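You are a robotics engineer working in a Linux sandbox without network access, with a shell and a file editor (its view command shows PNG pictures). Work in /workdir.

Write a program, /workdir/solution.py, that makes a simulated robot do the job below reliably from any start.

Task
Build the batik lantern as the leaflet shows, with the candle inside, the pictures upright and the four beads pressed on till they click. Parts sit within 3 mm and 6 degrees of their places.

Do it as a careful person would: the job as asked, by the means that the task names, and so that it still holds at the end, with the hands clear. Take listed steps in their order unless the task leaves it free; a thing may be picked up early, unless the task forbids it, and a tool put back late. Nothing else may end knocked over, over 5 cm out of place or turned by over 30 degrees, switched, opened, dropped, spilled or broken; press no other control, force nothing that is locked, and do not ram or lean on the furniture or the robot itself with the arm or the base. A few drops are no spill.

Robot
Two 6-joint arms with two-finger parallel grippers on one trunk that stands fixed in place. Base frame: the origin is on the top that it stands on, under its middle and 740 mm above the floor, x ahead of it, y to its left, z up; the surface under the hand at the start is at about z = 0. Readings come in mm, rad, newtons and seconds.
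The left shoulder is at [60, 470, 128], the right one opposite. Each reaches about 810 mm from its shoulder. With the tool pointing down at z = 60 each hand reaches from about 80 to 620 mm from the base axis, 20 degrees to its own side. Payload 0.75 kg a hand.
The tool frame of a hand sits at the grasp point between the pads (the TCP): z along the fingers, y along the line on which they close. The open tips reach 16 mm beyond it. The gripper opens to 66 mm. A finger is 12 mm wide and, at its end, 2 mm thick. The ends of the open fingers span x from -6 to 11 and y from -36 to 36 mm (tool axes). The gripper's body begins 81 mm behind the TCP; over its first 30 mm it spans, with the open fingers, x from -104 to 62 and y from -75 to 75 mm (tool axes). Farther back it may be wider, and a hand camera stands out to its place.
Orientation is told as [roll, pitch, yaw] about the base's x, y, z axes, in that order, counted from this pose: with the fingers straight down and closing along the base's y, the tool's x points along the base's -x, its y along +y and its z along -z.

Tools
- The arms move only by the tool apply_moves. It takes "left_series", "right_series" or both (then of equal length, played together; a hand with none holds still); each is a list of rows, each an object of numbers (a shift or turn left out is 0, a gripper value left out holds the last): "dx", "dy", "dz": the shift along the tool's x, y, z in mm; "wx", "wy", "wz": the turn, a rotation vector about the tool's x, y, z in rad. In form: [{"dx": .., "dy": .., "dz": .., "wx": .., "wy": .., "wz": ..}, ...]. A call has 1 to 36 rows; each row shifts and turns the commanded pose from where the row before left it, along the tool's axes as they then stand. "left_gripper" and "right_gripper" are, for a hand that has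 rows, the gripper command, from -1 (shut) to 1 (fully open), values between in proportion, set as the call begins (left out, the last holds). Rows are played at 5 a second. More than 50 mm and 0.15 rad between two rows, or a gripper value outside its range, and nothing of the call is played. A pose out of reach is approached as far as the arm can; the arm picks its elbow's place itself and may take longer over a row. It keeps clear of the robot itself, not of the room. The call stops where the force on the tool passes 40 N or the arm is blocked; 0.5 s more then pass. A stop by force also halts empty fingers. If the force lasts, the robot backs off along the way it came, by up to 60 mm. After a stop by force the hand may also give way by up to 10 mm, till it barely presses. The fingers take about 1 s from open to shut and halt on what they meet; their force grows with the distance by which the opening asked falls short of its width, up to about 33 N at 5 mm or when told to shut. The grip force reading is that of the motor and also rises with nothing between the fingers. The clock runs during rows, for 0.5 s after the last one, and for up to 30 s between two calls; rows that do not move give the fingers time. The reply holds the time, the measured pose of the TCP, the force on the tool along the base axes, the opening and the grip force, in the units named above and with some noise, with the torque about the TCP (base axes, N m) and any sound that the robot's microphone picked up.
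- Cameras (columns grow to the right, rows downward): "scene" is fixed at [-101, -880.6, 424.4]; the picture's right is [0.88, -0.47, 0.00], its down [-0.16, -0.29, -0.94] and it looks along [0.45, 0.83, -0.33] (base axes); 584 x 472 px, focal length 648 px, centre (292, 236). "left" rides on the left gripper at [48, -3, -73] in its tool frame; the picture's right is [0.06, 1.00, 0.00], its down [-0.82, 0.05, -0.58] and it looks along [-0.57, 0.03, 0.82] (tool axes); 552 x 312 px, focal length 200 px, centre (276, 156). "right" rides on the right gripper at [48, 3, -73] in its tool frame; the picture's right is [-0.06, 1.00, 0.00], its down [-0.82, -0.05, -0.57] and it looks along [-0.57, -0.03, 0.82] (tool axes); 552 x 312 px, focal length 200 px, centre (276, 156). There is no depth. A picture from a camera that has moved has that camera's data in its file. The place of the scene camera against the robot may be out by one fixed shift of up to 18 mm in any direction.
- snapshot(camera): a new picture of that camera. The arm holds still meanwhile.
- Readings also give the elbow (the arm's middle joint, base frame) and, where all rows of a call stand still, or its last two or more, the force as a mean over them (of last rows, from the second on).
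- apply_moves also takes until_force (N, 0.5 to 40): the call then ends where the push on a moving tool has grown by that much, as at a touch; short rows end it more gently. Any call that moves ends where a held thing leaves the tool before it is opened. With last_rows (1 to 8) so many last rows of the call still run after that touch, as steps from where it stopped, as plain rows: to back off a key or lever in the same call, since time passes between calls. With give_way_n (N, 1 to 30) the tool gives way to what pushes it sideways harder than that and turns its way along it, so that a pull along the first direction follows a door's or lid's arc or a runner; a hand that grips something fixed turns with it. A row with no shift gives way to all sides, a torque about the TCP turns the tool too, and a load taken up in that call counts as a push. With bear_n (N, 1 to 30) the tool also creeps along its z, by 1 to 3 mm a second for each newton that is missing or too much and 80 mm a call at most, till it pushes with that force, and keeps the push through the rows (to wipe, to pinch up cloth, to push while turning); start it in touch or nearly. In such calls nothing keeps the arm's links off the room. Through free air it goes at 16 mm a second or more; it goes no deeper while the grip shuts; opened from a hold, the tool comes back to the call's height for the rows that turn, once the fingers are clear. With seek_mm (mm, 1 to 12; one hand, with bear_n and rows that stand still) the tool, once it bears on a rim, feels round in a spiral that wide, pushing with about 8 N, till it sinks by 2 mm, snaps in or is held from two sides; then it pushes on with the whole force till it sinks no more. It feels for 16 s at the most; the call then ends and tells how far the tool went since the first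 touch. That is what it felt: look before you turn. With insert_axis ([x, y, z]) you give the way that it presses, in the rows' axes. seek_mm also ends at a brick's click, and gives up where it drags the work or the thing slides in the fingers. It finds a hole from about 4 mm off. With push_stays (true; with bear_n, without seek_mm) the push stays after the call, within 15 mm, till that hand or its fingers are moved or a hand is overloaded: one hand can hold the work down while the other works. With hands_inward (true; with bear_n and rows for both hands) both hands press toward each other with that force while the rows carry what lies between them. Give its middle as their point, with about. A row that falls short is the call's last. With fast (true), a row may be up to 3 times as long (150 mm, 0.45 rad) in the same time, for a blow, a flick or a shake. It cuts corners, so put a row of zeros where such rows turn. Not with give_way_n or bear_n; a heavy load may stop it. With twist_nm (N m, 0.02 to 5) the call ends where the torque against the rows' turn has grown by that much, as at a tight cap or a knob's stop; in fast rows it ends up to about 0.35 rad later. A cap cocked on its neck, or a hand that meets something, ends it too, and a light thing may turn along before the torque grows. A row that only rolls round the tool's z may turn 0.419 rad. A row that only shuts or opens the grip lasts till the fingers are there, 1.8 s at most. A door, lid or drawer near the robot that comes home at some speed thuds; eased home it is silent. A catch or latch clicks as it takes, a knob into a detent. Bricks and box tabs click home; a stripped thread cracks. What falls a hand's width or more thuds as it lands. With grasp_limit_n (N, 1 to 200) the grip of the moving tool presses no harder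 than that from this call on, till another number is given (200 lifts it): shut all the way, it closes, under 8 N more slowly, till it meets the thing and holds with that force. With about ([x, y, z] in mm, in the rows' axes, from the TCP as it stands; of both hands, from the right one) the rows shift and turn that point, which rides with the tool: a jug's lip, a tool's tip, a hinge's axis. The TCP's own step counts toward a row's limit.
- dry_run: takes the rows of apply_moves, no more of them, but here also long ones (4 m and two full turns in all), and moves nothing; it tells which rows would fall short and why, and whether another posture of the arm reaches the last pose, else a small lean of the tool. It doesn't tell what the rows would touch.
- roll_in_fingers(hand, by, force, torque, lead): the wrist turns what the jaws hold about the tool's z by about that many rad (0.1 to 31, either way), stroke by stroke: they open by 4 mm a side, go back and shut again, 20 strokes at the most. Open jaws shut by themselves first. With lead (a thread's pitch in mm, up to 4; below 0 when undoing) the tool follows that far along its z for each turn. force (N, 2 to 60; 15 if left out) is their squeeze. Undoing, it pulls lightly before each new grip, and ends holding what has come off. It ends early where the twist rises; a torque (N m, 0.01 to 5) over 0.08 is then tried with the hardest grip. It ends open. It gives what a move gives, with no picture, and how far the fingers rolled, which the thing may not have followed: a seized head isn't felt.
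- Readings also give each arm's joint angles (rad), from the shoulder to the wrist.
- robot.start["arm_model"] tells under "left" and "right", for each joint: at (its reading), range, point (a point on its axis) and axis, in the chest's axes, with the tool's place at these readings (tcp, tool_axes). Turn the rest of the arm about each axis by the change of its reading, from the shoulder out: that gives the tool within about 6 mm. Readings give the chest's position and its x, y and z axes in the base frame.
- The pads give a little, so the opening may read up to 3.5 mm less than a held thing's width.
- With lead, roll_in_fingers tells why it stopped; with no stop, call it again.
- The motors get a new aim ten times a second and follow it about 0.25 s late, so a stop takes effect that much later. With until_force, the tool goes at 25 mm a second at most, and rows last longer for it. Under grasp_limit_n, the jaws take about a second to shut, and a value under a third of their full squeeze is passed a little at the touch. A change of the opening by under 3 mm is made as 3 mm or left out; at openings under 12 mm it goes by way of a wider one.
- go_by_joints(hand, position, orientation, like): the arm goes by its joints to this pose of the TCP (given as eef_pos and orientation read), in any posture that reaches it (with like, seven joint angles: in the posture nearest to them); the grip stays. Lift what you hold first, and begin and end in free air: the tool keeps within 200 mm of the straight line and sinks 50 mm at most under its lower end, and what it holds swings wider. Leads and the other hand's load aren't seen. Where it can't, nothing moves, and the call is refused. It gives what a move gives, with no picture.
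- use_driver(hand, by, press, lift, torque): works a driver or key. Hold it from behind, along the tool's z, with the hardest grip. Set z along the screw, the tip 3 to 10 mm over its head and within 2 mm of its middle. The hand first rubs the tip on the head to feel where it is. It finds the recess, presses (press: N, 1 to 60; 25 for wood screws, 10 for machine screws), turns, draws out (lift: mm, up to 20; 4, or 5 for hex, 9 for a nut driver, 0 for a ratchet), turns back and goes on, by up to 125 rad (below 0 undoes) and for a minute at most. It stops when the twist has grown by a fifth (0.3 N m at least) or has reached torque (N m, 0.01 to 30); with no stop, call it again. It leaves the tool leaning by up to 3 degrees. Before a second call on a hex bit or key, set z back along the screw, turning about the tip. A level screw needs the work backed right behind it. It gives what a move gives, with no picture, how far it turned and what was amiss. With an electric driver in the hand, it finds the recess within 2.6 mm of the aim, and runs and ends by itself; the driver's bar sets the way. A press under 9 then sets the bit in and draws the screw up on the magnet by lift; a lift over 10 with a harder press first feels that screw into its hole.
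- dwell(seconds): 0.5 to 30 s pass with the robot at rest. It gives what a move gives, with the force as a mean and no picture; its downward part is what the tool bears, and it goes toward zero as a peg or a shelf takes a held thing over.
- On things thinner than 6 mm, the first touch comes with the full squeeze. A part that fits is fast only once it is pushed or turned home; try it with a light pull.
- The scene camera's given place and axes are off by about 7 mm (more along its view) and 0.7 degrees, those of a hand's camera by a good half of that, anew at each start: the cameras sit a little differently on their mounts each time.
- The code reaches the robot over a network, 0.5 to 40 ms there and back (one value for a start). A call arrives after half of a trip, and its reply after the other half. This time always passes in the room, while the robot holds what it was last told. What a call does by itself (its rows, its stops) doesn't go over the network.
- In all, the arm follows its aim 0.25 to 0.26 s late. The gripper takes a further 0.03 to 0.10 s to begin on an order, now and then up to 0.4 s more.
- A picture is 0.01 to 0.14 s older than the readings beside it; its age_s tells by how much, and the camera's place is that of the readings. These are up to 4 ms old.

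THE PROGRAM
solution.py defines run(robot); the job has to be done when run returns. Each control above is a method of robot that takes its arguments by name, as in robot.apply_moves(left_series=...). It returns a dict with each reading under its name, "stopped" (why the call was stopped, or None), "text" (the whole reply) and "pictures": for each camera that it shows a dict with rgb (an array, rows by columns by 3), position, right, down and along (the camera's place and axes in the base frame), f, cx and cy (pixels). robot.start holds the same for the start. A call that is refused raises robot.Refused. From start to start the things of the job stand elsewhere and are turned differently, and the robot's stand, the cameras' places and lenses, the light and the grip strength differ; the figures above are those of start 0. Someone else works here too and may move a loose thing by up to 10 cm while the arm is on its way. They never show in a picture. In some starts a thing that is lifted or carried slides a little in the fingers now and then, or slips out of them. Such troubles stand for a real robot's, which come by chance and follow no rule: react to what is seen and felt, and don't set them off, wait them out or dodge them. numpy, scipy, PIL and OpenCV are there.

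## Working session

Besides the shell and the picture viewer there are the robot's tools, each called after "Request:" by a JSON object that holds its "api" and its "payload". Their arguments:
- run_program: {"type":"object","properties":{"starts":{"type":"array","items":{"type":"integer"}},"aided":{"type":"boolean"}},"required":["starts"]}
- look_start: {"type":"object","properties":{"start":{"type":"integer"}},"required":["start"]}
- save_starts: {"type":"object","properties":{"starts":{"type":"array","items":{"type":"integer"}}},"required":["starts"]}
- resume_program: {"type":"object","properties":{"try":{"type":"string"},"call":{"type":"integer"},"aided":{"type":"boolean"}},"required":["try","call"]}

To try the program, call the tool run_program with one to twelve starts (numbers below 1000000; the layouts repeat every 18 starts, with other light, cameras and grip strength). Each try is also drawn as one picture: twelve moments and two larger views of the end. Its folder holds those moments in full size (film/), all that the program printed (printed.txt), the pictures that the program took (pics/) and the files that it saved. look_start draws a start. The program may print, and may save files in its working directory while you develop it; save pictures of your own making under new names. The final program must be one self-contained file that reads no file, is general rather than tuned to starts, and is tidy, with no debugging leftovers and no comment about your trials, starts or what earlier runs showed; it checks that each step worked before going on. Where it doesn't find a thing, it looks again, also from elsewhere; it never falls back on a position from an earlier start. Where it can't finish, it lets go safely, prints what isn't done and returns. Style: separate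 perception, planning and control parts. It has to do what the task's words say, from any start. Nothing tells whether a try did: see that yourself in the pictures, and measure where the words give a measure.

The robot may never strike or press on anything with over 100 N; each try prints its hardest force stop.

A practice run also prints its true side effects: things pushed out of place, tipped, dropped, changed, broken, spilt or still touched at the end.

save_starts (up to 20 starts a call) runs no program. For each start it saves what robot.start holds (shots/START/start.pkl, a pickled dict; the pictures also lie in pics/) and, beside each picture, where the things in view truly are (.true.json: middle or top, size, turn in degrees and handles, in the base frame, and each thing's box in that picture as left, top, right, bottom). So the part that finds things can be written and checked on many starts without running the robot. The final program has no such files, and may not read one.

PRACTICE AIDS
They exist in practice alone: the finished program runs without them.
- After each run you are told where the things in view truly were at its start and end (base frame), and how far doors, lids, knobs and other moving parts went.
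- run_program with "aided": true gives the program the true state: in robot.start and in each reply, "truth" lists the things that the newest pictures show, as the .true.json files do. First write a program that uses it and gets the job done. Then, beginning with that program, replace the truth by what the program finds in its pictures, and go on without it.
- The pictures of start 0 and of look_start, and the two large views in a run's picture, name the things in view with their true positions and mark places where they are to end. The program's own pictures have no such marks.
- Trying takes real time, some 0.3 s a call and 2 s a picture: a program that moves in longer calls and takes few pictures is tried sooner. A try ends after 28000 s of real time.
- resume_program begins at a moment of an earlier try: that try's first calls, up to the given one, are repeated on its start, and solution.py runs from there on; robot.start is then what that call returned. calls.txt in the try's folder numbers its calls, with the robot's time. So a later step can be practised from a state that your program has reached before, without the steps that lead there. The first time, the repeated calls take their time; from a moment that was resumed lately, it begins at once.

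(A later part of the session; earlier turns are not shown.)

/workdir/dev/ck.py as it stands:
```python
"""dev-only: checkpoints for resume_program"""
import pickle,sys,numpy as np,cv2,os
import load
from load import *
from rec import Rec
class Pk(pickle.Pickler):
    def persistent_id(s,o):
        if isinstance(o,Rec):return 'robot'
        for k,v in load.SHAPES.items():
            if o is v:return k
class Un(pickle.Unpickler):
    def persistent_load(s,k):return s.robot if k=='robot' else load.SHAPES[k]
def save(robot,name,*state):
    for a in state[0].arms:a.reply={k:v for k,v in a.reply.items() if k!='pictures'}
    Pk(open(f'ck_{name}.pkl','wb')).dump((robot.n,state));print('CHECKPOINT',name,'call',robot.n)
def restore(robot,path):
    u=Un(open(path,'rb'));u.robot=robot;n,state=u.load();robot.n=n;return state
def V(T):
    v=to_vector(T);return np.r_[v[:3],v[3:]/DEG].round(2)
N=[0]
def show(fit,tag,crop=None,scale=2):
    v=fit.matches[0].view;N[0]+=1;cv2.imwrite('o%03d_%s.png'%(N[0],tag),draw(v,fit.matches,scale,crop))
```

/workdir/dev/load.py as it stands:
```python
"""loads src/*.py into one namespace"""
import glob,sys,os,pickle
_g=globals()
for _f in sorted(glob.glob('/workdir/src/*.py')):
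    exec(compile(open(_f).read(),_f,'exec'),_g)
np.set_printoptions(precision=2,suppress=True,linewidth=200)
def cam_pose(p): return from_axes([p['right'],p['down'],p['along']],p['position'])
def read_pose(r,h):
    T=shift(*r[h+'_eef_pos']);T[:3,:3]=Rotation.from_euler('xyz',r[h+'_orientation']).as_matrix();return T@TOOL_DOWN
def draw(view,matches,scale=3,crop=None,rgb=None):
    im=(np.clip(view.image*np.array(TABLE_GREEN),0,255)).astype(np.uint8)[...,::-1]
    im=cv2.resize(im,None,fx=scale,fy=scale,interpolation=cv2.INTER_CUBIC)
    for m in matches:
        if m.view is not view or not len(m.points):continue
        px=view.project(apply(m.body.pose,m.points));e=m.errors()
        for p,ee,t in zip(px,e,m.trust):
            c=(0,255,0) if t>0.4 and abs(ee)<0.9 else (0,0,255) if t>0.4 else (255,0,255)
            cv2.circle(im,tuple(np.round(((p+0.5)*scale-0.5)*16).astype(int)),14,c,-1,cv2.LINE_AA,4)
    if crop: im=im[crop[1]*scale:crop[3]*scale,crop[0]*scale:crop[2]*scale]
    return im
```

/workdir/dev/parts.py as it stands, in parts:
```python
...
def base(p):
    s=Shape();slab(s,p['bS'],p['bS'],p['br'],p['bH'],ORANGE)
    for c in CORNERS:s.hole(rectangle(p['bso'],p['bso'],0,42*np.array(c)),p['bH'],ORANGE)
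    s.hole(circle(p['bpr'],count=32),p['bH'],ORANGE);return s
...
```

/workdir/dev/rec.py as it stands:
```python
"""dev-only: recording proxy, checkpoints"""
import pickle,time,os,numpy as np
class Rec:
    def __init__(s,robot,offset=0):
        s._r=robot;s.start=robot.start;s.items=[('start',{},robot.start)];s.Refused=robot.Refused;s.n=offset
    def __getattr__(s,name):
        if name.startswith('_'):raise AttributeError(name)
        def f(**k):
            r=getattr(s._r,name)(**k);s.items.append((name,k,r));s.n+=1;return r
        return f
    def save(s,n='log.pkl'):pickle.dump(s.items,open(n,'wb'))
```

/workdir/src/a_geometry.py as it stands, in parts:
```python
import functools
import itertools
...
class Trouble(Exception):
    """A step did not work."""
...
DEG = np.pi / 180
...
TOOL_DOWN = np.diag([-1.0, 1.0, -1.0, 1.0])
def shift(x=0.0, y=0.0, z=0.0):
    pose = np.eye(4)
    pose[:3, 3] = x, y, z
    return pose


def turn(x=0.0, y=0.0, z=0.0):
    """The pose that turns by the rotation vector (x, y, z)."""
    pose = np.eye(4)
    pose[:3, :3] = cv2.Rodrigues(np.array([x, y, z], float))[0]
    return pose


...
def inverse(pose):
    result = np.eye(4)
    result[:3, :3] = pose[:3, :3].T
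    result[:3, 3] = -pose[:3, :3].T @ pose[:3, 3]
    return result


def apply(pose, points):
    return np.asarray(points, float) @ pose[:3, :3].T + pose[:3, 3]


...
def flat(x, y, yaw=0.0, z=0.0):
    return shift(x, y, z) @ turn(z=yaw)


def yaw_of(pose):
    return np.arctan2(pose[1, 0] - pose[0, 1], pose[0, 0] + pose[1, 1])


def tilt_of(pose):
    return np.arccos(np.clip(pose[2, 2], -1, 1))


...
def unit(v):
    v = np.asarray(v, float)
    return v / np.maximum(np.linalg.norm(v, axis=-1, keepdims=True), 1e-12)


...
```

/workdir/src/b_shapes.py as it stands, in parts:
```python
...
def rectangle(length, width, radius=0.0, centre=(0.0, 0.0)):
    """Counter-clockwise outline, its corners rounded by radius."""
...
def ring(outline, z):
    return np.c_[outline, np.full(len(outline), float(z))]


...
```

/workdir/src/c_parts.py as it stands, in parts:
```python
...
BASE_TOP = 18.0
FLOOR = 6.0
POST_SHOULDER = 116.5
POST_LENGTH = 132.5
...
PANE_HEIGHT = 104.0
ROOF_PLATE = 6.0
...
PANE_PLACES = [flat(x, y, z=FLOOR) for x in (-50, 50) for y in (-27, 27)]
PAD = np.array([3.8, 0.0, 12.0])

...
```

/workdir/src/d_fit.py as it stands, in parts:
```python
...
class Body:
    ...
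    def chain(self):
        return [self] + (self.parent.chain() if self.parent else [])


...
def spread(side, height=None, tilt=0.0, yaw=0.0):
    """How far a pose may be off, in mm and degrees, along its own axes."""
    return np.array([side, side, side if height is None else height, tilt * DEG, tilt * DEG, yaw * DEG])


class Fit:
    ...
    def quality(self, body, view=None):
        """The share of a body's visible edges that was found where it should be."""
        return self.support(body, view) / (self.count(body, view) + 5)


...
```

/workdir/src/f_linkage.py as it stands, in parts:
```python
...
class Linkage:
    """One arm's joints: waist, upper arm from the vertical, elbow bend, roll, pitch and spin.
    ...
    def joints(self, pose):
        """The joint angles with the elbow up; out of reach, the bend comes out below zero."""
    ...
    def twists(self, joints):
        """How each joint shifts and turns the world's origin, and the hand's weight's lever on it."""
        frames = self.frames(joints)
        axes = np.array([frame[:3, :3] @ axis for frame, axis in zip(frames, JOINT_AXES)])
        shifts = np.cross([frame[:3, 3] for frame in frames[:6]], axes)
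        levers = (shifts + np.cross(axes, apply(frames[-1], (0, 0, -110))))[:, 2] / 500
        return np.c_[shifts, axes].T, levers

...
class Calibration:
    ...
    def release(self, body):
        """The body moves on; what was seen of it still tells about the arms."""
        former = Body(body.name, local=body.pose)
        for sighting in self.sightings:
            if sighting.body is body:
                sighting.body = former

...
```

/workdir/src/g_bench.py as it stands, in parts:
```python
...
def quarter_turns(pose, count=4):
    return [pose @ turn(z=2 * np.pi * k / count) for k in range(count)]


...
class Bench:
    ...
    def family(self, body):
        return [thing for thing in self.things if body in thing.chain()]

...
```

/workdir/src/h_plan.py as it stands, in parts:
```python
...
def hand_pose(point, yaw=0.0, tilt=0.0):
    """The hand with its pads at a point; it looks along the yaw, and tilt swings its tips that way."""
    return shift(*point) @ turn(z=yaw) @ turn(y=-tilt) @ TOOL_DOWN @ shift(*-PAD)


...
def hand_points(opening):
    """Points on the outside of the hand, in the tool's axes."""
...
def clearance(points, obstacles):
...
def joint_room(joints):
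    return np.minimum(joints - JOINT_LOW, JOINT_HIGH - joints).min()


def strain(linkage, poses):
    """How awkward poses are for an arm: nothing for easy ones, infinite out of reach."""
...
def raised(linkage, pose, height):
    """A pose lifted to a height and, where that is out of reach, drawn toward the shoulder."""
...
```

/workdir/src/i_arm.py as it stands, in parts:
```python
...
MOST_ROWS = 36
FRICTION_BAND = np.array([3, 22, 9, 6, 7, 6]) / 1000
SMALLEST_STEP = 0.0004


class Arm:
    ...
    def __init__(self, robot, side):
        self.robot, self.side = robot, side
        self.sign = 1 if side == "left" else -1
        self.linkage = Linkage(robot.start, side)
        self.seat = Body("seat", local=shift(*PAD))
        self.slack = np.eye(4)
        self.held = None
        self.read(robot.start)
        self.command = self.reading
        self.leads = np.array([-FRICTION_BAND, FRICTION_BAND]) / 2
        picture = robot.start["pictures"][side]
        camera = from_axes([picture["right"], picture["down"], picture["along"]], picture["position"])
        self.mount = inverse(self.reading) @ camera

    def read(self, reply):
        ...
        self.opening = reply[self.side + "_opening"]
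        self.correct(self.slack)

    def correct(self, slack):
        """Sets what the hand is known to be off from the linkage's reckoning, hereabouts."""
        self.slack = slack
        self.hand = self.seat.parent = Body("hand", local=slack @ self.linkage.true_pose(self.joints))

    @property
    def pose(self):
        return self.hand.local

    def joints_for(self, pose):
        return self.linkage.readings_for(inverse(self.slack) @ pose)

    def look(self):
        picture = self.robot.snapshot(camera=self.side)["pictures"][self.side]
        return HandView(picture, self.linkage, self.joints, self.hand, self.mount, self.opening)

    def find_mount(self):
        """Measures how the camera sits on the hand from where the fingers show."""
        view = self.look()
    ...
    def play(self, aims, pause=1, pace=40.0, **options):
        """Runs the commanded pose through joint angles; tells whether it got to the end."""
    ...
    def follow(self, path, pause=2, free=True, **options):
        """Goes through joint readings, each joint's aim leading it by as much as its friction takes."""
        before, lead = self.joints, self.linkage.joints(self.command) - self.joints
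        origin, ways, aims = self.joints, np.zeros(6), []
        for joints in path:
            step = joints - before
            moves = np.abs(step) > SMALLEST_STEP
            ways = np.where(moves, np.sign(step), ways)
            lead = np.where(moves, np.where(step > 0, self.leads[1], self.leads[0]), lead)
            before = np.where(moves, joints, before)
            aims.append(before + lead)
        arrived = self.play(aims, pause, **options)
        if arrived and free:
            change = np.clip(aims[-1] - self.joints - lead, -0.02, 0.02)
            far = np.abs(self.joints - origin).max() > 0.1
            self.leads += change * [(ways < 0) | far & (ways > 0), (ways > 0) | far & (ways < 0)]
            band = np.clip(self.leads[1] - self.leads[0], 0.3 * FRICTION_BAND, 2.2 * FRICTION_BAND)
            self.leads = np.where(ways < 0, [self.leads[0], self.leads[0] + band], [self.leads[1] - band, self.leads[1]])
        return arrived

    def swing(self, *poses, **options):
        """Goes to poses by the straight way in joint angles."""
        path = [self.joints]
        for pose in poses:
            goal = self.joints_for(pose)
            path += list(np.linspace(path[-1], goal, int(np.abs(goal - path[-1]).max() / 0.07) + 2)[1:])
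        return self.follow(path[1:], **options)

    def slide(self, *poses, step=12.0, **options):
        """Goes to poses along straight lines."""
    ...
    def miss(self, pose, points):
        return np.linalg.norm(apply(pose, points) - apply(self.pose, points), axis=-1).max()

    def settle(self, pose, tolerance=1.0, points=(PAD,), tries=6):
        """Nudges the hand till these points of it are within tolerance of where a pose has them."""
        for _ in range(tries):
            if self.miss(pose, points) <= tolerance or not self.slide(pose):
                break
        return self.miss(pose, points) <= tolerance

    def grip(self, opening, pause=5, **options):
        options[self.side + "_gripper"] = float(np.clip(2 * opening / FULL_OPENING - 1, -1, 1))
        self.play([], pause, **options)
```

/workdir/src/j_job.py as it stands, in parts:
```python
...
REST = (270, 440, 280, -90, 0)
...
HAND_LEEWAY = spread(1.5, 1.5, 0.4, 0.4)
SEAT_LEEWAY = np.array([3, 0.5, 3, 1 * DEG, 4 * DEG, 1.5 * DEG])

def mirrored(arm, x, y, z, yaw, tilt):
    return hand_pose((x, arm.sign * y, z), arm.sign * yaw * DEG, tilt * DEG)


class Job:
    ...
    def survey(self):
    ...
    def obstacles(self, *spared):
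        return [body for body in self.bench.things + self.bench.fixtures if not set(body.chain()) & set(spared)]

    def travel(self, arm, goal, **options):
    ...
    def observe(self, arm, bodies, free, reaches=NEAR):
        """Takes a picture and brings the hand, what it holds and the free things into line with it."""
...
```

```bash
cd /workdir && grep -v "^\['clock" runs/016_start1/printed.txt | cut -c1-150 | sed 's/stopped in row.*measured one//' | head -24
```

```text
[ 0.25  0.88 15.99 -0.15] read [-0.22  1.23  9.39] seen [0.05 0.08 9.28] 2.63 base [ 0.04 -0.36 -0.1 ]
[-1.98  0.94 13.83  0.08] read [-1.84  2.27 12.02] seen [-1.99  0.84 12.24] 15.65 base [ 0.06 -0.02  0.03]
[-1.83 -0.35 15.68  0.1 ] read [-1.86  1.34 11.95] seen [-2.22  0.63 12.  ] 12.71 base [-0.13  0.    0.07]
[ 2.04  0.58 15.63 -0.16] read [ 1.8   1.97 12.01] seen [ 1.77  0.97 12.01] 11.3 base [-0.11 -0.07  0.03]
[-1.32 -2.01 14.39 -0.14] read [-0.06 -1.15  8.39] seen [-0.1  -0.21  8.75] 2.5 base [0.12 0.7  0.26]
[ 1.89  0.59 15.2  -0.28] read [0.39 0.69 7.78] seen [ 0.18 -0.07  7.79] 2.58 base [ 0.01 -0.06  0.1 ]
[ 0.07  2.03 13.52 -0.56] read [-1.12  1.27  7.62] seen [-0.27 -0.18  7.87] 2.52 base [ 0.39 -0.19 -0.56]
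[-0.12  0.09 13.92  0.03] read [-0.    0.47  7.5 ] seen [-0.2   0.02  7.4 ] 2.06 base [-0.01 -0.    0.02]
[-1.43 -0.74 13.18  0.11] read [-0.76 -0.08  5.77] seen [-0.19 -0.    5.75] 2.49 base [ 0.3   0.2  -0.17]
[-1.21 -1.17 15.    0.19] read [0.03 0.   9.15] seen [-0.12 -0.26  8.78] 2.72 base [ 0.06 -0.05  0.08]
[ 1.27  0.37 14.87 -0.4 ] read [0.67 0.05 7.2 ] seen [ 0.13 -0.18  7.36] 2.15 base [-0.43  0.11  0.06]
[-0.09  2.74 15.82  0.19] read [-0.57  2.67 12.2 ] seen [-0.76  2.38 12.21] 12.24 base [-0.08  0.12  0.01]
[ 1.36  1.34 14.98 -0.17] read [ 1.15  3.66 11.98] seen [ 1.98  1.38 12.08] 14.92 base [ 0.02 -0.2   0.05]
[-0.63 -0.22 16.03  0.04] read [-0.26  0.5   8.61] seen [-0.15 -0.04  8.49] 2.37 base [ 0.04 -0.15 -0.01]
[-0.53  2.09 14.66 -0.29] read [-0.51  3.02 12.14] seen [-0.73  2.76 12.01] 9.71 base [-0.21  0.19  0.04]
  SEEK  [-0.12 -0.2   0.2 
[ 0.59 -0.76 14.85  0.06] read [-0.45 -0.69  9.39] seen [-0.22 -0.42  9.37] 2.54 base [0.29 0.5  0.04]
[ 0.84  4.18 14.6  -0.7 ] read [ 1.3   5.46 12.1 ] seen [ 0.77  3.86 12.09] 11.61 base [-0.23  0.16  0.02]
  SEEK  [-0.17  0.01  0.11
[-1.08  2.2  16.04 -0.22] read [-1.75  2.98 12.04] seen [-1.08  1.67 12.1 ] 12.69 base [0.14 0.07 0.03]
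  SEEK  [-0.19 -0.23  0.39
[-2.08 -0.2  16.02  0.33] read [-2.27  1.52 11.73] seen [-2.1  -0.64 12.16] 13.96 base [ 0.33 -0.2   0.05]
  SEEK  [ 0.52 -4.92  4.78
[-2.34  0.61 11.96 -0.18] read [-2.59  3.5  12.04] seen [-2.43  0.81 12.17] 16.52 base [-0.57  0.39 -0.01]
```

```bash
cd /workdir && cat dev/layouts.py | head -40; ls shots | tr '\n' ' '; ls v | tr '\n' ' '; python - <<'E'
import sys;sys.path.insert(0,'/workdir/dev')
from load import *
S=pickle.load(open('runs/011_start1/log.pkl','rb'))[0][2];K=Linkage(S,'left');print(K.lengths,K.shoulder)
E
```

```text
import json,pickle,numpy as np,cv2
tiles=[]
for s in range(18):
    T={}
    th=[]
    for c in ['scene','left','right']:
        for t in json.load(open(f'shots/{s}/pics/000_{c}.true.json'))['things']:
            T[(t['name'],tuple(t['centre']))]=t
    st=pickle.load(open(f'shots/{s}/start.pkl','rb'))
    print('---',s,len(T),st['left_eef_pos'],st['right_eef_pos'],st['pictures']['scene']['position'],st['pictures']['left']['f'])
    im=np.full((330,520,3),255,np.uint8)
    P=lambda x,y:(int(260-y*0.42),int(290-x*0.42))
    for k,t in sorted(T.items()):
        print('  ',t['name'],t['centre'],t['size'],t['yaw'],t['tilt'])
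        c=t['centre'];a=np.radians(t['yaw']);R=np.array([[np.cos(a),-np.sin(a)],[np.sin(a),np.cos(a)]])
        pts=[P(*(np.array(c[:2])+R@np.array([i*t['size'][0]/2,j*t['size'][1]/2]))) for i,j in[(1,1),(1,-1),(-1,-1),(-1,1)]]
        col={'lantern base':(0,100,200),'battery candle':(0,200,200),'grooved post':(0,0,0),'flower pane':(200,0,200),'fish pane':(255,0,0),'lantern roof':(0,0,255),'corner bead':(0,0,150)}.get(t['name'],(120,120,120))
        cv2.polylines(im,[np.array(pts)],True,col,1)
    for y in(470,-470): cv2.circle(im,P(60,y),20,(0,0,0),1)
    cv2.putText(im,str(s),(5,20),0,0.7,(0,0,0),2)
    cv2.drawMarker(im,P(0,0),(0,0,0))
    cv2.rectangle(im,(0,0),(519,329),(0,0,0))
    tiles.append(im)
cv2.imwrite('v/layouts.png',np.vstack([np.hstack(tiles[i*3:i*3+3]) for i in range(6)]))
ims=[cv2.imread(f'shots/{s}/pics/000_scene.png') for s in range(18)]
print([i.shape for i in ims])
0 1 10 11 12 13 14 15 16 17 2 3 4 5 6 7 8 9 a.png b.png c.png layouts.png layouts.txt p1.png s1.png [  0.   305.87 299.96   0.     0.   199.71] [ 60.29 470.09 128.  ]
```

View /workdir/v/layouts.png

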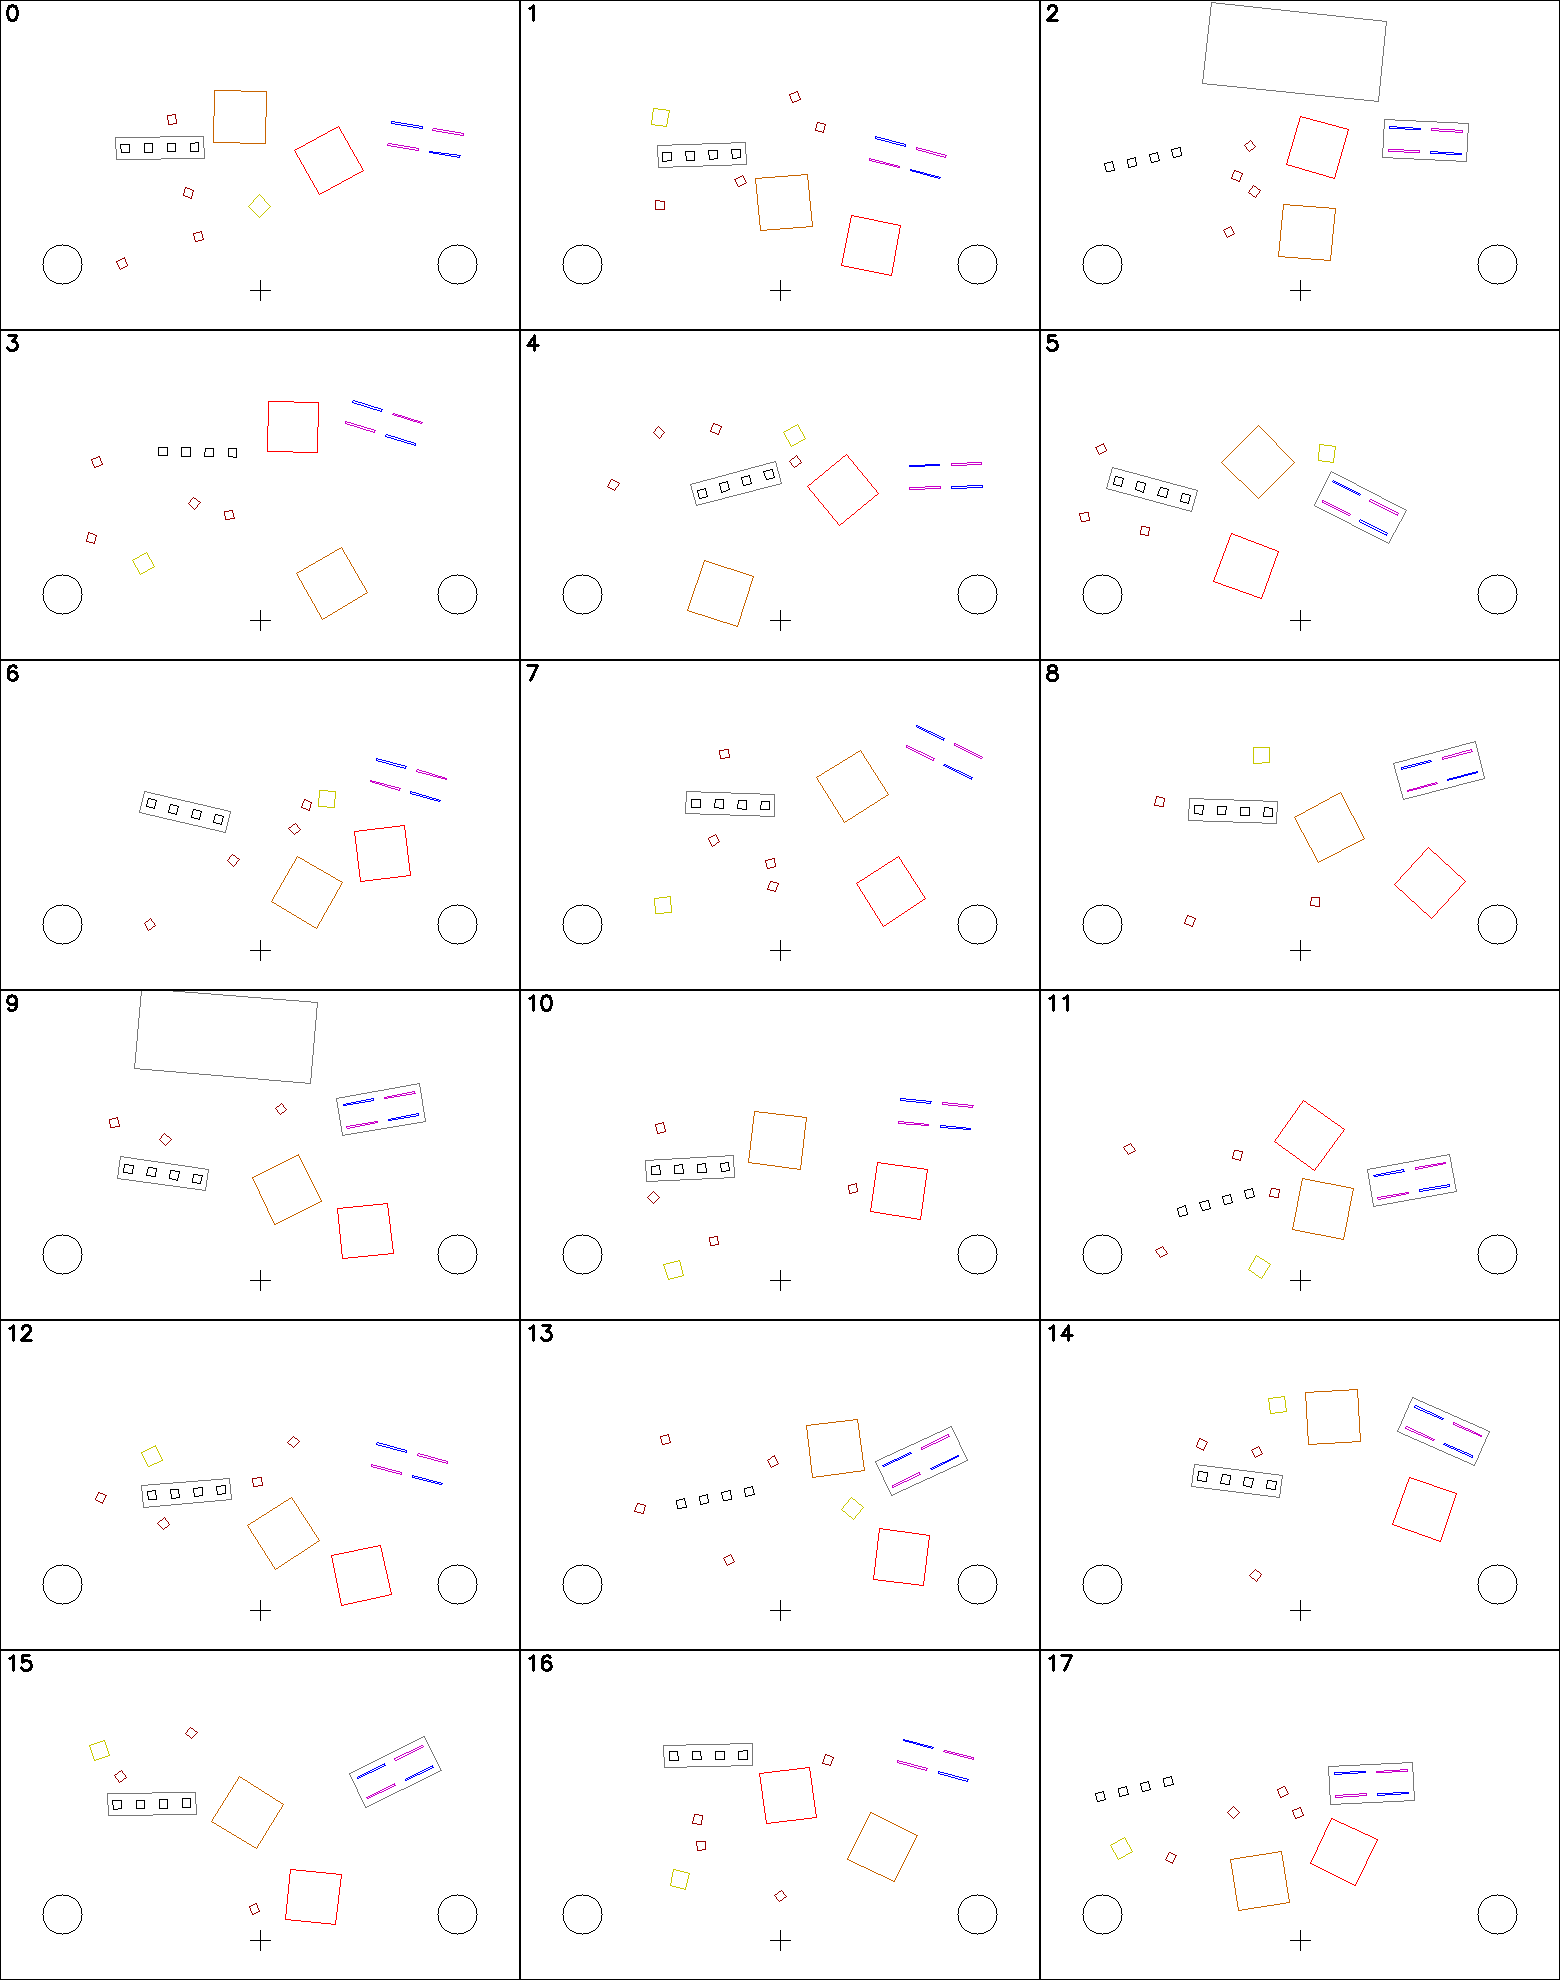

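```bash
cd /workdir && grep -E "^---|base|roof" v/layouts.txt | cut -c1-90 | awk '/^---/{printf "\n%s %s ",$2,$3} !/^---/{printf "%s %s%s%s yaw %s | ",$2,$3,$4,$5,$(NF-1)}'
```

```text
0 16 base [411.0,47.0,9.0] yaw -91.0 | roof [308.0,-164.0,22.0] yaw -61.0 | 
1 16 base [208.0,-10.0,9.0] yaw -175.0 | roof [106.0,-217.0,22.0] yaw 79.0 | 
2 16 base [137.0,-17.0,9.0] yaw -5.0 | roof [340.0,-42.0,22.0] yaw -106.0 | 
3 15 base [87.0,-171.0,9.0] yaw -150.0 | roof [459.0,-78.0,22.0] yaw 179.0 | 
4 16 base [63.0,141.0,9.0] yaw 72.0 | roof [310.0,-150.0,22.0] yaw -141.0 | 
5 16 base [376.0,100.0,9.0] yaw -135.0 | roof [128.0,128.0,22.0] yaw 160.0 | 
6 16 base [137.0,-111.0,9.0] yaw 60.0 | roof [230.0,-292.0,22.0] yaw -173.0 | 
7 16 base [390.0,-173.0,9.0] yaw 32.0 | roof [140.0,-264.0,22.0] yaw -57.0 | 
8 16 base [291.0,-70.0,9.0] yaw 28.0 | roof [159.0,-310.0,22.0] yaw 47.0 | 
9 16 base [215.0,-64.0,9.0] yaw 26.0 | roof [116.0,-251.0,22.0] yaw 6.0 | 
10 16 base [333.0,6.0,9.0] yaw -7.0 | roof [213.0,-283.0,22.0] yaw -98.0 | 
11 16 base [169.0,-55.0,9.0] yaw 169.0 | roof [344.0,-22.0,22.0] yaw -126.0 | 
12 16 base [183.0,-56.0,9.0] yaw 123.0 | roof [83.0,-241.0,22.0] yaw 102.0 | 
13 16 base [385.0,-131.0,9.0] yaw 97.0 | roof [126.0,-289.0,22.0] yaw -7.0 | 
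14 16 base [460.0,-78.0,9.0] yaw 3.0 | roof [240.0,-297.0,22.0] yaw -109.0 | 
15 16 base [303.0,29.0,9.0] yaw -122.0 | roof [103.0,-127.0,22.0] yaw 174.0 | 
16 16 base [221.0,-244.0,9.0] yaw -26.0 | roof [344.0,-19.0,22.0] yaw -83.0 | 
17 16 base [140.0,95.0,9.0] yaw -81.0 | roof [210.0,-104.0,22.0] yaw 155.0 | 
```

```bash
cd /workdir && cat > solution.py <<'E'
import sys
sys.path.insert(0,'/workdir/dev')
from ck import *
def run(robot):
    arms=[Arm(robot,'left'),Arm(robot,'right')];rng=np.random.default_rng(0)
    for a in arms:
        a.slide(raised(a.linkage,a.pose,280));a.swing(mirrored(a,*REST))
    for a in arms:
        for P in[(210,20,250,-70,10),(300,300,250,-30,0)]:
            a.swing(mirrored(a,*P));c=a.linkage.joints(a.command);W=[];Y=[];step=np.array([15,50,25,20,20,20])/1000
            for k in range(16):
                w=rng.choice([-1,1],6) if k%2==0 else -w
                a.play([c-w*step]*2+[c],2);W.append(w);Y.append(c-a.joints)
            W=np.array(W);Y=np.array(Y)*1000;b=2*(W*Y).mean(0)
            print(a.side,'band',b.round(1),'centre',Y.mean(0).round(1),'sd',(Y-W*b/2).std(0).round(1),'lever',a.linkage.twists(c)[1].round(2))
        a.swing(mirrored(a,*REST))
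E
cat > dev/t16.py <<'E'
import sys;sys.path.insert(0,'/workdir/dev')
from load import *
S=pickle.load(open('runs/011_start1/log.pkl','rb'))[0][2];L,R=Linkage(S,'left'),Linkage(S,'right')
def bend(K,T):
    q=K.joints(T);return q[2] if joint_room(q)>0 else -1
for yaw in(0,20,45,65):
  print('yaw',yaw)
  for x in(170,200,230,260):
    row=[]
    for y in(-90,-60,-30,0,30):
        B=flat(x,y,yaw*DEG)
        p=min(max(bend(L,B@turn(z=k*np.pi/2)@shift(-42,-42,FLOOR+30)@hand_pose((0,0,78),j*np.pi/2,8*DEG)) for j in range(4)) for k in range(4))
        q=min(max(bend(R,B@turn(z=k*np.pi/2)@shift(0,-42,130)@hand_pose((0,0,99),j*np.pi,7*DEG)) for j in range(2)) for k in range(4))
        row.append('%5.2f/%5.2f'%(p,q))
    print(x,'  '.join(row))
E
python dev/t16.py
```

```text
yaw 0
170 -1.00/ 1.00   0.28/ 0.82   0.66/ 0.58   0.90/-1.00   1.08/-1.00
200 -1.00/ 0.96  -1.00/ 0.77   0.57/ 0.52   0.82/-1.00   1.02/-1.00
230 -1.00/ 0.90  -1.00/ 0.71   0.43/ 0.42   0.73/-1.00   0.94/-1.00
260 -1.00/ 0.83  -1.00/ 0.62   0.19/ 0.26   0.61/-1.00   0.85/-1.00
yaw 20
170 -1.00/ 1.07   0.32/ 0.90   0.69/ 0.69   0.92/ 0.37   1.11/-1.00
200 -1.00/ 1.03   0.21/ 0.86   0.64/ 0.64   0.89/ 0.28   1.08/-1.00
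230 -1.00/ 0.99  -1.00/ 0.81   0.57/ 0.57   0.83/-1.00   1.02/-1.00
260 -1.00/ 0.90  -1.00/ 0.72   0.44/ 0.47   0.73/-1.00   0.93/-1.00
yaw 45
170 -1.00/ 1.04  -1.00/ 0.88   0.55/ 0.67   0.82/ 0.36   1.03/-1.00
200 -1.00/ 0.97  -1.00/ 0.80   0.48/ 0.58   0.77/-1.00   0.99/-1.00
230 -1.00/ 0.89  -1.00/ 0.71   0.37/ 0.44   0.71/-1.00   0.93/-1.00
260 -1.00/ 0.79  -1.00/ 0.58   0.17/ 0.20   0.62/-1.00   0.86/-1.00
yaw 65
170 -1.00/ 0.98  -1.00/ 0.80   0.53/ 0.57   0.80/-1.00   1.01/-1.00
200 -1.00/ 0.91  -1.00/ 0.72   0.42/ 0.46   0.73/-1.00   0.94/-1.00
230 -1.00/ 0.83  -1.00/ 0.62   0.22/ 0.28   0.63/-1.00   0.87/-1.00
260 -1.00/ 0.74  -1.00/ 0.49  -1.00/-1.00   0.52/-1.00   0.79/-1.00
```

Request:
{"api": "run_program", "payload": {"starts": [3,8], "aided": true}}

```text
start 3: the program ran to its end; ended at 138 s after 74 calls; force stops 0; side effects: none; picture: runs/017_start3/film.png
truly, at the start (base frame, mm): lantern base middle [87.0, -171.0, 9.0], turned -150.0 degrees; battery candle middle [134.0, 277.0, 25.0], turned -150.0 degrees; grooved post middle [401.0, 231.0, 72.0], turned -91.0 degrees; grooved post middle [400.0, 176.0, 72.0], turned -1.0 degrees; grooved post middle [399.0, 121.0, 72.0], turned -91.0 degrees; grooved post middle [398.0, 66.0, 72.0], turned 179.0 degrees; flower pane middle [459.0, -239.0, 58.0], turned -107.0 degrees; flower pane middle [480.0, -351.0, 58.0], turned -107.0 degrees; fish pane middle [429.0, -335.0, 58.0], turned -107.0 degrees; fish pane middle [510.0, -256.0, 58.0], turned -107.0 degrees; lantern roof middle [459.0, -78.0, 22.0], turned 179.0 degrees; corner bead middle [250.0, 73.0, 9.0], turned 98.0 degrees; corner bead middle [278.0, 156.0, 9.0], turned 50.0 degrees; corner bead middle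 [377.0, 388.0, 9.0], turned -159.0 degrees; corner bead middle [195.0, 401.0, 9.0], turned 75.0 degrees
truly, at the end (base frame, mm): lantern base middle [87.0, -171.0, 9.0], turned -150.0 degrees; battery candle middle [134.0, 277.0, 25.0], turned -150.0 degrees; grooved post middle [401.0, 231.0, 72.0], turned -91.0 degrees; grooved post middle [400.0, 176.0, 72.0], turned -1.0 degrees; grooved post middle [399.0, 121.0, 72.0], turned -91.0 degrees; grooved post middle [398.0, 66.0, 72.0], turned 179.0 degrees; flower pane middle [459.0, -239.0, 58.0], turned -107.0 degrees; flower pane middle [480.0, -351.0, 58.0], turned -107.0 degrees; fish pane middle [429.0, -335.0, 58.0], turned -107.0 degrees; fish pane middle [510.0, -256.0, 58.0], turned -107.0 degrees; lantern roof middle [459.0, -78.0, 22.0], turned 179.0 degrees; corner bead middle [250.0, 73.0, 9.0], turned 98.0 degrees; corner bead middle [278.0, 156.0, 9.0], turned 50.0 degrees; corner bead middle [377.0, 388.0, 9.0], turned -159.0 degrees; corner bead middle [195.0, 401.0, 9.0], turned 75.0 degrees; pane rack middle [469.0, -295.0, 12.0], turned -107.0 degrees
left band [ 4.2 35.8 19.9  4.4  3.1  4.4] centre [ 13.3 -20.8 -17.8 -20.5   4.8   7.9] sd [2.1 4.3 8.2 1.8 5.2 2.5] lever [ 0.   -0.92 -0.62 -0.   -0.03  0.  ]
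left band [ 3.4 29.  16.7  3.9  6.   4.1] centre [ 17.3  -5.1  -9.8 -17.7   2.8  12.5] sd [2.4 3.1 3.6 2.1 2.5 2.1] lever [ 0.   -0.58 -0.6  -0.   -0.01  0.  ]
right band [ 6.3 38.2  6.6  5.8  8.7  6.5] centre [ -7.1 -28.2 -18.5  17.4   5.   -4.2] sd [2.3 3.4 6.4 2.  4.5 3.4] lever [ 0.   -0.92 -0.62  0.   -0.03  0.  ]
right band [ 4.6 28.5 12.1  3.2  7.1  6.1] centre [-12.  -13.5  -9.5  19.7   3.  -10.2] sd [2.7 1.7 2.3 2.  2.6 3.6] lever [ 0.   -0.58 -0.6   0.   -0.01 -0.  ]

start 8: the program ran to its end; ended at 143 s after 74 calls; force stops 0; side effects: none; picture: runs/017_start8/film.png
truly, at the start (base frame, mm): lantern base middle [291.0, -70.0, 9.0], turned 28.0 degrees; battery candle middle [464.0, 91.0, 25.0], turned 1.0 degrees; grooved post middle [334.0, 241.0, 72.0], turned -92.0 degrees; grooved post middle [332.0, 186.0, 72.0], turned -2.0 degrees; grooved post middle [330.0, 131.0, 72.0], turned -92.0 degrees; grooved post middle [328.0, 76.0, 72.0], turned 178.0 degrees; flower pane middle [388.0, -291.0, 58.0], turned -75.0 degrees; flower pane middle [466.0, -374.0, 58.0], turned -75.0 degrees; fish pane middle [414.0, -387.0, 58.0], turned -75.0 degrees; fish pane middle [441.0, -277.0, 58.0], turned -75.0 degrees; lantern roof middle [159.0, -310.0, 22.0], turned 47.0 degrees; corner bead middle [115.0, -36.0, 9.0], turned -93.0 degrees; corner bead middle [69.0, 262.0, 9.0], turned 162.0 degrees; corner bead middle [353.0, 334.0, 9.0], turned -98.0 degrees; post rack middle [331.0, 159.0, 8.0], turned -92.0 degrees; pane rack middle [427.0, -332.0, 12.0], turned -75.0 degrees
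truly, at the end (base frame, mm): lantern base middle [291.0, -70.0, 9.0], turned 28.0 degrees; battery candle middle [464.0, 91.0, 25.0], turned 1.0 degrees; grooved post middle [334.0, 241.0, 72.0], turned -92.0 degrees; grooved post middle [332.0, 186.0, 72.0], turned -2.0 degrees; grooved post middle [330.0, 131.0, 72.0], turned -92.0 degrees; grooved post middle [328.0, 76.0, 72.0], turned 178.0 degrees; flower pane middle [388.0, -291.0, 58.0], turned -75.0 degrees; flower pane middle [466.0, -374.0, 58.0], turned -75.0 degrees; fish pane middle [414.0, -387.0, 58.0], turned -75.0 degrees; fish pane middle [441.0, -277.0, 58.0], turned -75.0 degrees; lantern roof middle [159.0, -310.0, 22.0], turned 47.0 degrees; corner bead middle [115.0, -36.0, 9.0], turned -93.0 degrees; corner bead middle [69.0, 262.0, 9.0], turned 162.0 degrees; corner bead middle [353.0, 334.0, 9.0], turned -98.0 degrees; corner bead middle [71.0, 83.0, 9.0], turned 82.0 degrees; pane rack middle [427.0, -332.0, 12.0], turned -75.0 degrees
left band [ 3.9 37.5 13.2  5.9  6.8  6.3] centre [ 3.9  2.2 -9.1 -6.7  0.7  1.4] sd [2.1 3.8 6.9 1.8 5.3 2.9] lever [ 0.   -0.92 -0.62  0.   -0.03  0.  ]
left band [ 3.9 29.4 14.8  5.   9.7  4.3] centre [-6.7  6.  -5.   7.6  1.9 -6.9] sd [4.2 3.1 4.1 2.1 3.1 4.1] lever [ 0.  -0.6 -0.6 -0.  -0.   0. ]
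right band [ 5.6 37.3 16.7  5.7  4.7  6.4] centre [ -5.9 -14.8   6.   13.2  -4.2  -4.9] sd [1.5 4.3 6.6 2.4 3.8 2.4] lever [ 0.   -0.92 -0.62 -0.   -0.03  0.  ]
right band [ 7.5 28.7 17.5  7.3  7.3  1.7] centre [ 0.4  3.2 -2.5 -1.4  0.1 -2.1] sd [3.8 2.6 3.6 2.7 2.5 3.6] lever [ 0.   -0.59 -0.6   0.   -0.    0.  ]
```

```bash
cd /workdir && python - <<'E'
p='src/i_arm.py';s=open(p).read()
s=s.replace("""FRICTION_BAND = np.array([3, 22, 9, 6, 7, 6]) / 1000
SMALLEST_STEP = 0.0004
""","""FRICTION_BAND = np.array([5, 14, 14, 4.5, 6, 5]) / 1000
FRICTION_BY_LOAD = np.array([0, 25, 0, 0, 0, 0]) / 1000
SMALLEST_STEP = np.array([0.5, 1.2, 1.2, 0.8, 0.8, 1]) / 1000
""")
s=s.replace("""        self.leads = np.array([-FRICTION_BAND, FRICTION_BAND]) / 2
""","""        self.bias = np.zeros(6)
""")
s=s.replace("""                self.command = self.reading
                return False""","""                self.command, self.bias = self.reading, np.zeros(6)
                return False""")
a=s.index("        before, lead = self.joints, self.linkage.joints(self.command)");b=s.index("    def swing(")
s=s[:a]+'''        before, lead = self.joints, self.linkage.joints(self.command) - self.joints
        origin, moved, aims = self.joints, np.zeros(6, bool), []
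        for joints in path:
            step = joints - before
            moves = np.abs(step) > SMALLEST_STEP
            band = FRICTION_BAND + FRICTION_BY_LOAD * np.abs(self.linkage.twists(joints)[1])
            lead = np.where(moves, self.bias + np.sign(step) * band / 2, lead)
            before, moved = np.where(moves, joints, before), moved | moves
            aims.append(before + lead)
        arrived = self.play(aims, pause, **options)
        if arrived and free:
            trust = 1.0 if np.abs(self.joints - origin).max() > 0.1 else 0.7
            self.bias += trust * moved * np.clip(before - self.joints, -0.03, 0.03)
        return arrived

'''+s[b:]
s=s.replace('''    def joints_for(self, pose):''','''    @property
    def push(self):
        """The force with which the hand seems to press down, friction included."""
        return self.reply.get(self.side + "_mean force", self.reply[self.side + "_contact_force"])[2]

    def joints_for(self, pose):''')
s+='''
    def relax(self):
        """Takes the push out of the hand, where it stands."""
        self.play([self.joints + self.bias], 2)
'''
open(p,'w').write(s)

p='src/h_plan.py';s=open(p).read()
s+='''

@dataclasses.dataclass
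class Handling:
    """How a kind of part is taken and put: each hold is a pose of the hand in the part's axes."""
    holds: list
    turns: int          # by how many equal turns the part maps onto itself
    width: float        # between the fingers
    opening: float      # of the fingers as they come and go
    above: float        # how far the fingers must rise to be clear of it
    rim: float          # how far above its place it enters


def holds(points, yaws, tilts):
    return [hand_pose(point, yaw * DEG, tilt * DEG) for point in points for yaw in yaws for tilt in tilts]


PANE_HANDLING = Handling(holds([(0, 0, PANE_HEIGHT - 5.5)], [0], [6, 12]), 2, 4, 20, 12, POST_SHOULDER + FLOOR - BASE_TOP)
HANDLING = {
    "base": Handling(holds([(0, 41, 14), (0, -41, 14)], [0], [0, 12, 24]), 4, 43, 56, 10, 0),
    "candle": Handling(holds([(0, 0, 22)], [0], [0, 12, 24]), 16, 38, 54, 33, BASE_TOP - FLOOR),
    "post": Handling(holds([(0, 0, 80)], [0, 90, 180, 270], [0, 8, 15]), 1, 20, 34, 58, BASE_TOP - FLOOR),
    "flower pane": PANE_HANDLING,
    "fish pane": PANE_HANDLING,
    "roof": Handling(holds([(0, 0, 36)], [0, 22, 45, 68], [0, 10, 20]), 4, 20, 38, 14, POST_LENGTH - POST_SHOULDER),
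    "bead": Handling(holds([(0, 0, 11.5)], [0], [0, 12, 24]), 16, 20, 36, 13, POST_LENGTH - POST_SHOULDER - ROOF_PLATE),
}
FIRST_LOOK = 45.0
APPROACH = 26.0


@dataclasses.dataclass
class Move:
    """A way to bring a part from where it stands to a place."""
    cost: float
    arm: object
    part: Body
    hold: np.ndarray
    pose: np.ndarray
    place: np.ndarray


def trouble_at(linkage, pose, rise, opening, obstacles):
    """What speaks against the hand coming straight down to a pose."""
    cost = strain(linkage, [pose, shift(z=rise) @ pose])
    if cost == np.inf:
        return cost
    room = min(clearance(apply(shift(z=z) @ pose, hand_points(opening)), obstacles) for z in (0, rise / 3, rise))
    outward = unit((pose[:3, 3] - linkage.shoulder) * (1, 1, 0))
    return np.inf if room < 1.5 else cost + 6 / room + 0.06 * pose[:3, 0] @ outward


def best_move(arms, parts, places, obstacles_at_pick, obstacles_at_place):
    """The easiest way to bring one of these parts to one of these places."""
    handling, moves = HANDLING[parts[0].name], []
    for arm, hold in itertools.product(arms, handling.holds):
        ends = [(trouble_at(arm.linkage, pose @ hold, handling.rim + APPROACH, handling.opening, obstacles_at_place), pose)
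                for place in places for pose in quarter_turns(place, handling.turns)]
        end_cost, place = min(ends, key=lambda end: end[0])
        for part in parts if end_cost < np.inf else []:
            others = [body for body in obstacles_at_pick if body is not part]
            for pose in quarter_turns(part.pose, handling.turns):
                cost = trouble_at(arm.linkage, pose @ hold, handling.above + APPROACH, handling.opening, others)
                moves.append(Move(cost + end_cost + 0.5 * tilt_of(hold @ TOOL_DOWN), arm, part, hold, pose, place))
    return min([move for move in moves if move.cost < np.inf], key=lambda move: move.cost, default=None)
'''
open(p,'w').write(s)
p='src/a_geometry.py';s=open(p).read()
s=s.replace("import functools","import dataclasses\nimport functools");open(p,'w').write(s)

p='src/c_parts.py';s=open(p).read()
s=s.replace("PAD = np.array","""SOCKETS = [turn(z=k * np.pi / 2) @ shift(-42, -42, FLOOR) for k in range(4)]
SLOTS = [turn(z=k * np.pi / 2) @ shift(0, -42, BASE_TOP) for k in range(4)]
PAD = np.array""");open(p,'w').write(s)

p='src/j_job.py';s=open(p).read()
s+='''
    def leeway(self, part):
        """What may be off about a standing part and the thing that carries it."""
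        root = part.chain()[-1]
        free = {body: LOOSE[body.name] for body in self.bench.family(root) if body is not root}
        return {root: spread(4, 0, 0, 2 * (root.name not in ROUND)), **free}

    def look_at(self, arm, part, reaches=NEAR):
        return self.observe(arm, self.bench.family(part.chain()[-1]), self.leeway(part), reaches)

    def take(self, move):
        arm, part, hold = move.arm, move.part, move.hold
        handling = HANDLING[part.name]
        part.pose = move.pose
        for other in self.arms:
            if other is not arm and other.miss(mirrored(other, *REST), [PAD]) > 30:
                self.travel(other, mirrored(other, *REST))
        arm.grip(handling.opening, 1)
        self.travel(arm, shift(z=handling.above + APPROACH) @ part.pose @ hold, pause=3)
        self.look_at(arm, part, WIDE)
        arm.settle(shift(z=handling.above + 4) @ part.pose @ hold, 2)
        self.look_at(arm, part)
        arm.slide(shift(z=5) @ part.pose @ hold)
        arm.settle(part.pose @ hold, 0.9)
        arm.grip(0, 7)
        if abs(arm.opening + 1 - handling.width) > 3:
            raise Trouble(f"the fingers did not close on the {part.name}")
        arm.held, arm.seat.local = part, shift(*PAD)
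        self.bench.calibration.release(part)
        part.parent, part.local = arm.seat, inverse(hold @ arm.seat.local)
        arm.slide(shift(z=APPROACH + 6) @ arm.pose, step=6, pace=8, free=False)

    def align(self, arm, mark, place, height, tolerance, points):
        """Brings the held part to a height over its place, which is a function of what was seen."""
        for _ in range(8):
            hold = inverse(arm.held.pose) @ arm.pose
            arm.slide(shift(z=height) @ place() @ hold)
            fit = self.look_at(arm, mark)
            off = apply(inverse(place()) @ arm.held.pose, points) - points
            if np.abs(off[:, :2]).max() < tolerance and abs(off[:, 2].min() - height) < 2:
                return fit
        return fit
'''
s=s.replace("SEAT_LEEWAY =","""ROUND = ("candle", "bead")
PANE_PLAY = np.array([0.4, 0.4, 0.2, 0.5 * DEG, 0.2 * DEG, 0.4 * DEG])
LOOSE = {"post": spread(0.3, 0.2, 0.5, 0.7), "flower pane": PANE_PLAY, "fish pane": PANE_PLAY,
         "candle": spread(0.3, 0.1), "roof": spread(0.8, 0.2, 0.2, 0.6), "bead": spread(0.3, 0.5, 0.3)}
SEAT_LEEWAY =""")
open(p,'w').write(s)
E
cat > solution.py <<'E'
import sys,time
sys.path.insert(0,'/workdir/dev')
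from ck import *
def run(robot):
    robot=Rec(robot)
    try: go(robot)
    finally: robot.save()
def put(J,mv,base,local,rim,pts,tol=0.7):
    a,part=mv.arm,mv.part;place=lambda:base.pose@local
    rel=lambda:V(inverse(place())@part.pose)
    J.travel(a,shift(z=rim+APPROACH)@place()@mv.hold,pause=3);f=J.look_at(a,base,WIDE);show(f,part.name[:4]+'_far');print(part.name,'seat',V(a.seat.local),round(f.quality(part),2),rel())
    a.slide(shift(z=rim+9)@place()@inverse(part.pose)@a.pose)
    for t in range(5):
        n=a.robot.n;f=J.align(a,base,place,rim+3,tol,pts);show(f,part.name[:4]);print('  aligned',rel(),a.robot.n-n,a.push)
        T=a.pose;ok=False
        for k in range(1,12):
            a.slide(shift(z=-4*k)@T,free=False);h=rel()[2];print('     ',rel()[:3],a.push)
            if h<0.8 or a.push>8:break
        if h<1.5:break
        a.slide(shift(z=rim+5-h)@a.pose,free=False)
    a.relax();a.grip(HANDLING[part.name].opening);a.held=None;part.parent,part.local=base,local
    a.slide(shift(z=HANDLING[part.name].above+10)@a.pose);f=J.look_at(a,base);show(f,'after');print('  after',rel(),round(f.quality(part),2))
def go(robot):
    J=Job(robot);J.survey();B=J.bench;base=B.one('base');save(robot,'survey',J);print([b.name for b in B.fixtures][-1])
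    t=time.process_time()
    mv=best_move(J.arms,[base],[flat(200,-30,20*DEG)],J.obstacles(),J.obstacles(base));print(mv.cost,mv.arm.side,V(mv.hold@TOOL_DOWN),time.process_time()-t)
    J.take(mv);a=mv.arm;f=J.observe(a,[],{});show(f,'base');print('seat',V(a.seat.local),f.quality(base),a.opening)
    J.travel(a,shift(z=20)@mv.place@inverse(base.pose)@a.pose);f=J.observe(a,[],{});print('seat',V(a.seat.local),f.quality(base),V(base.pose))
    T=shift(z=6)@mv.place@inverse(base.pose)@a.pose;a.slide(T)
    for k in range(1,6):
        a.slide(shift(z=-3*k)@T,free=False);print(V(base.pose),a.push)
        if a.push>6:break
    a.relax();a.grip(56);P=base.pose;a.held=None;base.parent=None;base.local=flat(*P[:2,3],yaw_of(P));a.slide(shift(z=40)@a.pose);f=J.look_at(a,base);print(V(base.pose),f.quality(base))
    save(robot,'base',J)
    def do(parts,locals_,pts):
        t=time.process_time()
        mv=best_move(J.arms,parts,[base.pose@l for l in locals_],J.obstacles(),[b for b in J.obstacles(*parts) if b is not base]);print(mv.cost,mv.arm.side,V(mv.hold@TOOL_DOWN),time.process_time()-t)
        local=inverse(base.pose)@mv.place
        J.take(mv);put(J,mv,base,local,HANDLING[mv.part.name].rim,pts)
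    do([B.one('candle')],[shift(z=FLOOR)],np.zeros((1,3)));save(robot,'candle',J)
    for S in sorted(SOCKETS,key=lambda S:-np.linalg.norm((base.pose@S)[:2,3]-(60,470))):
        do([p for p in B.all('post') if p.parent is not base],[S],ring(rectangle(20,20),0))
    save(robot,'posts',J)
E
```

```text
(no output)
```

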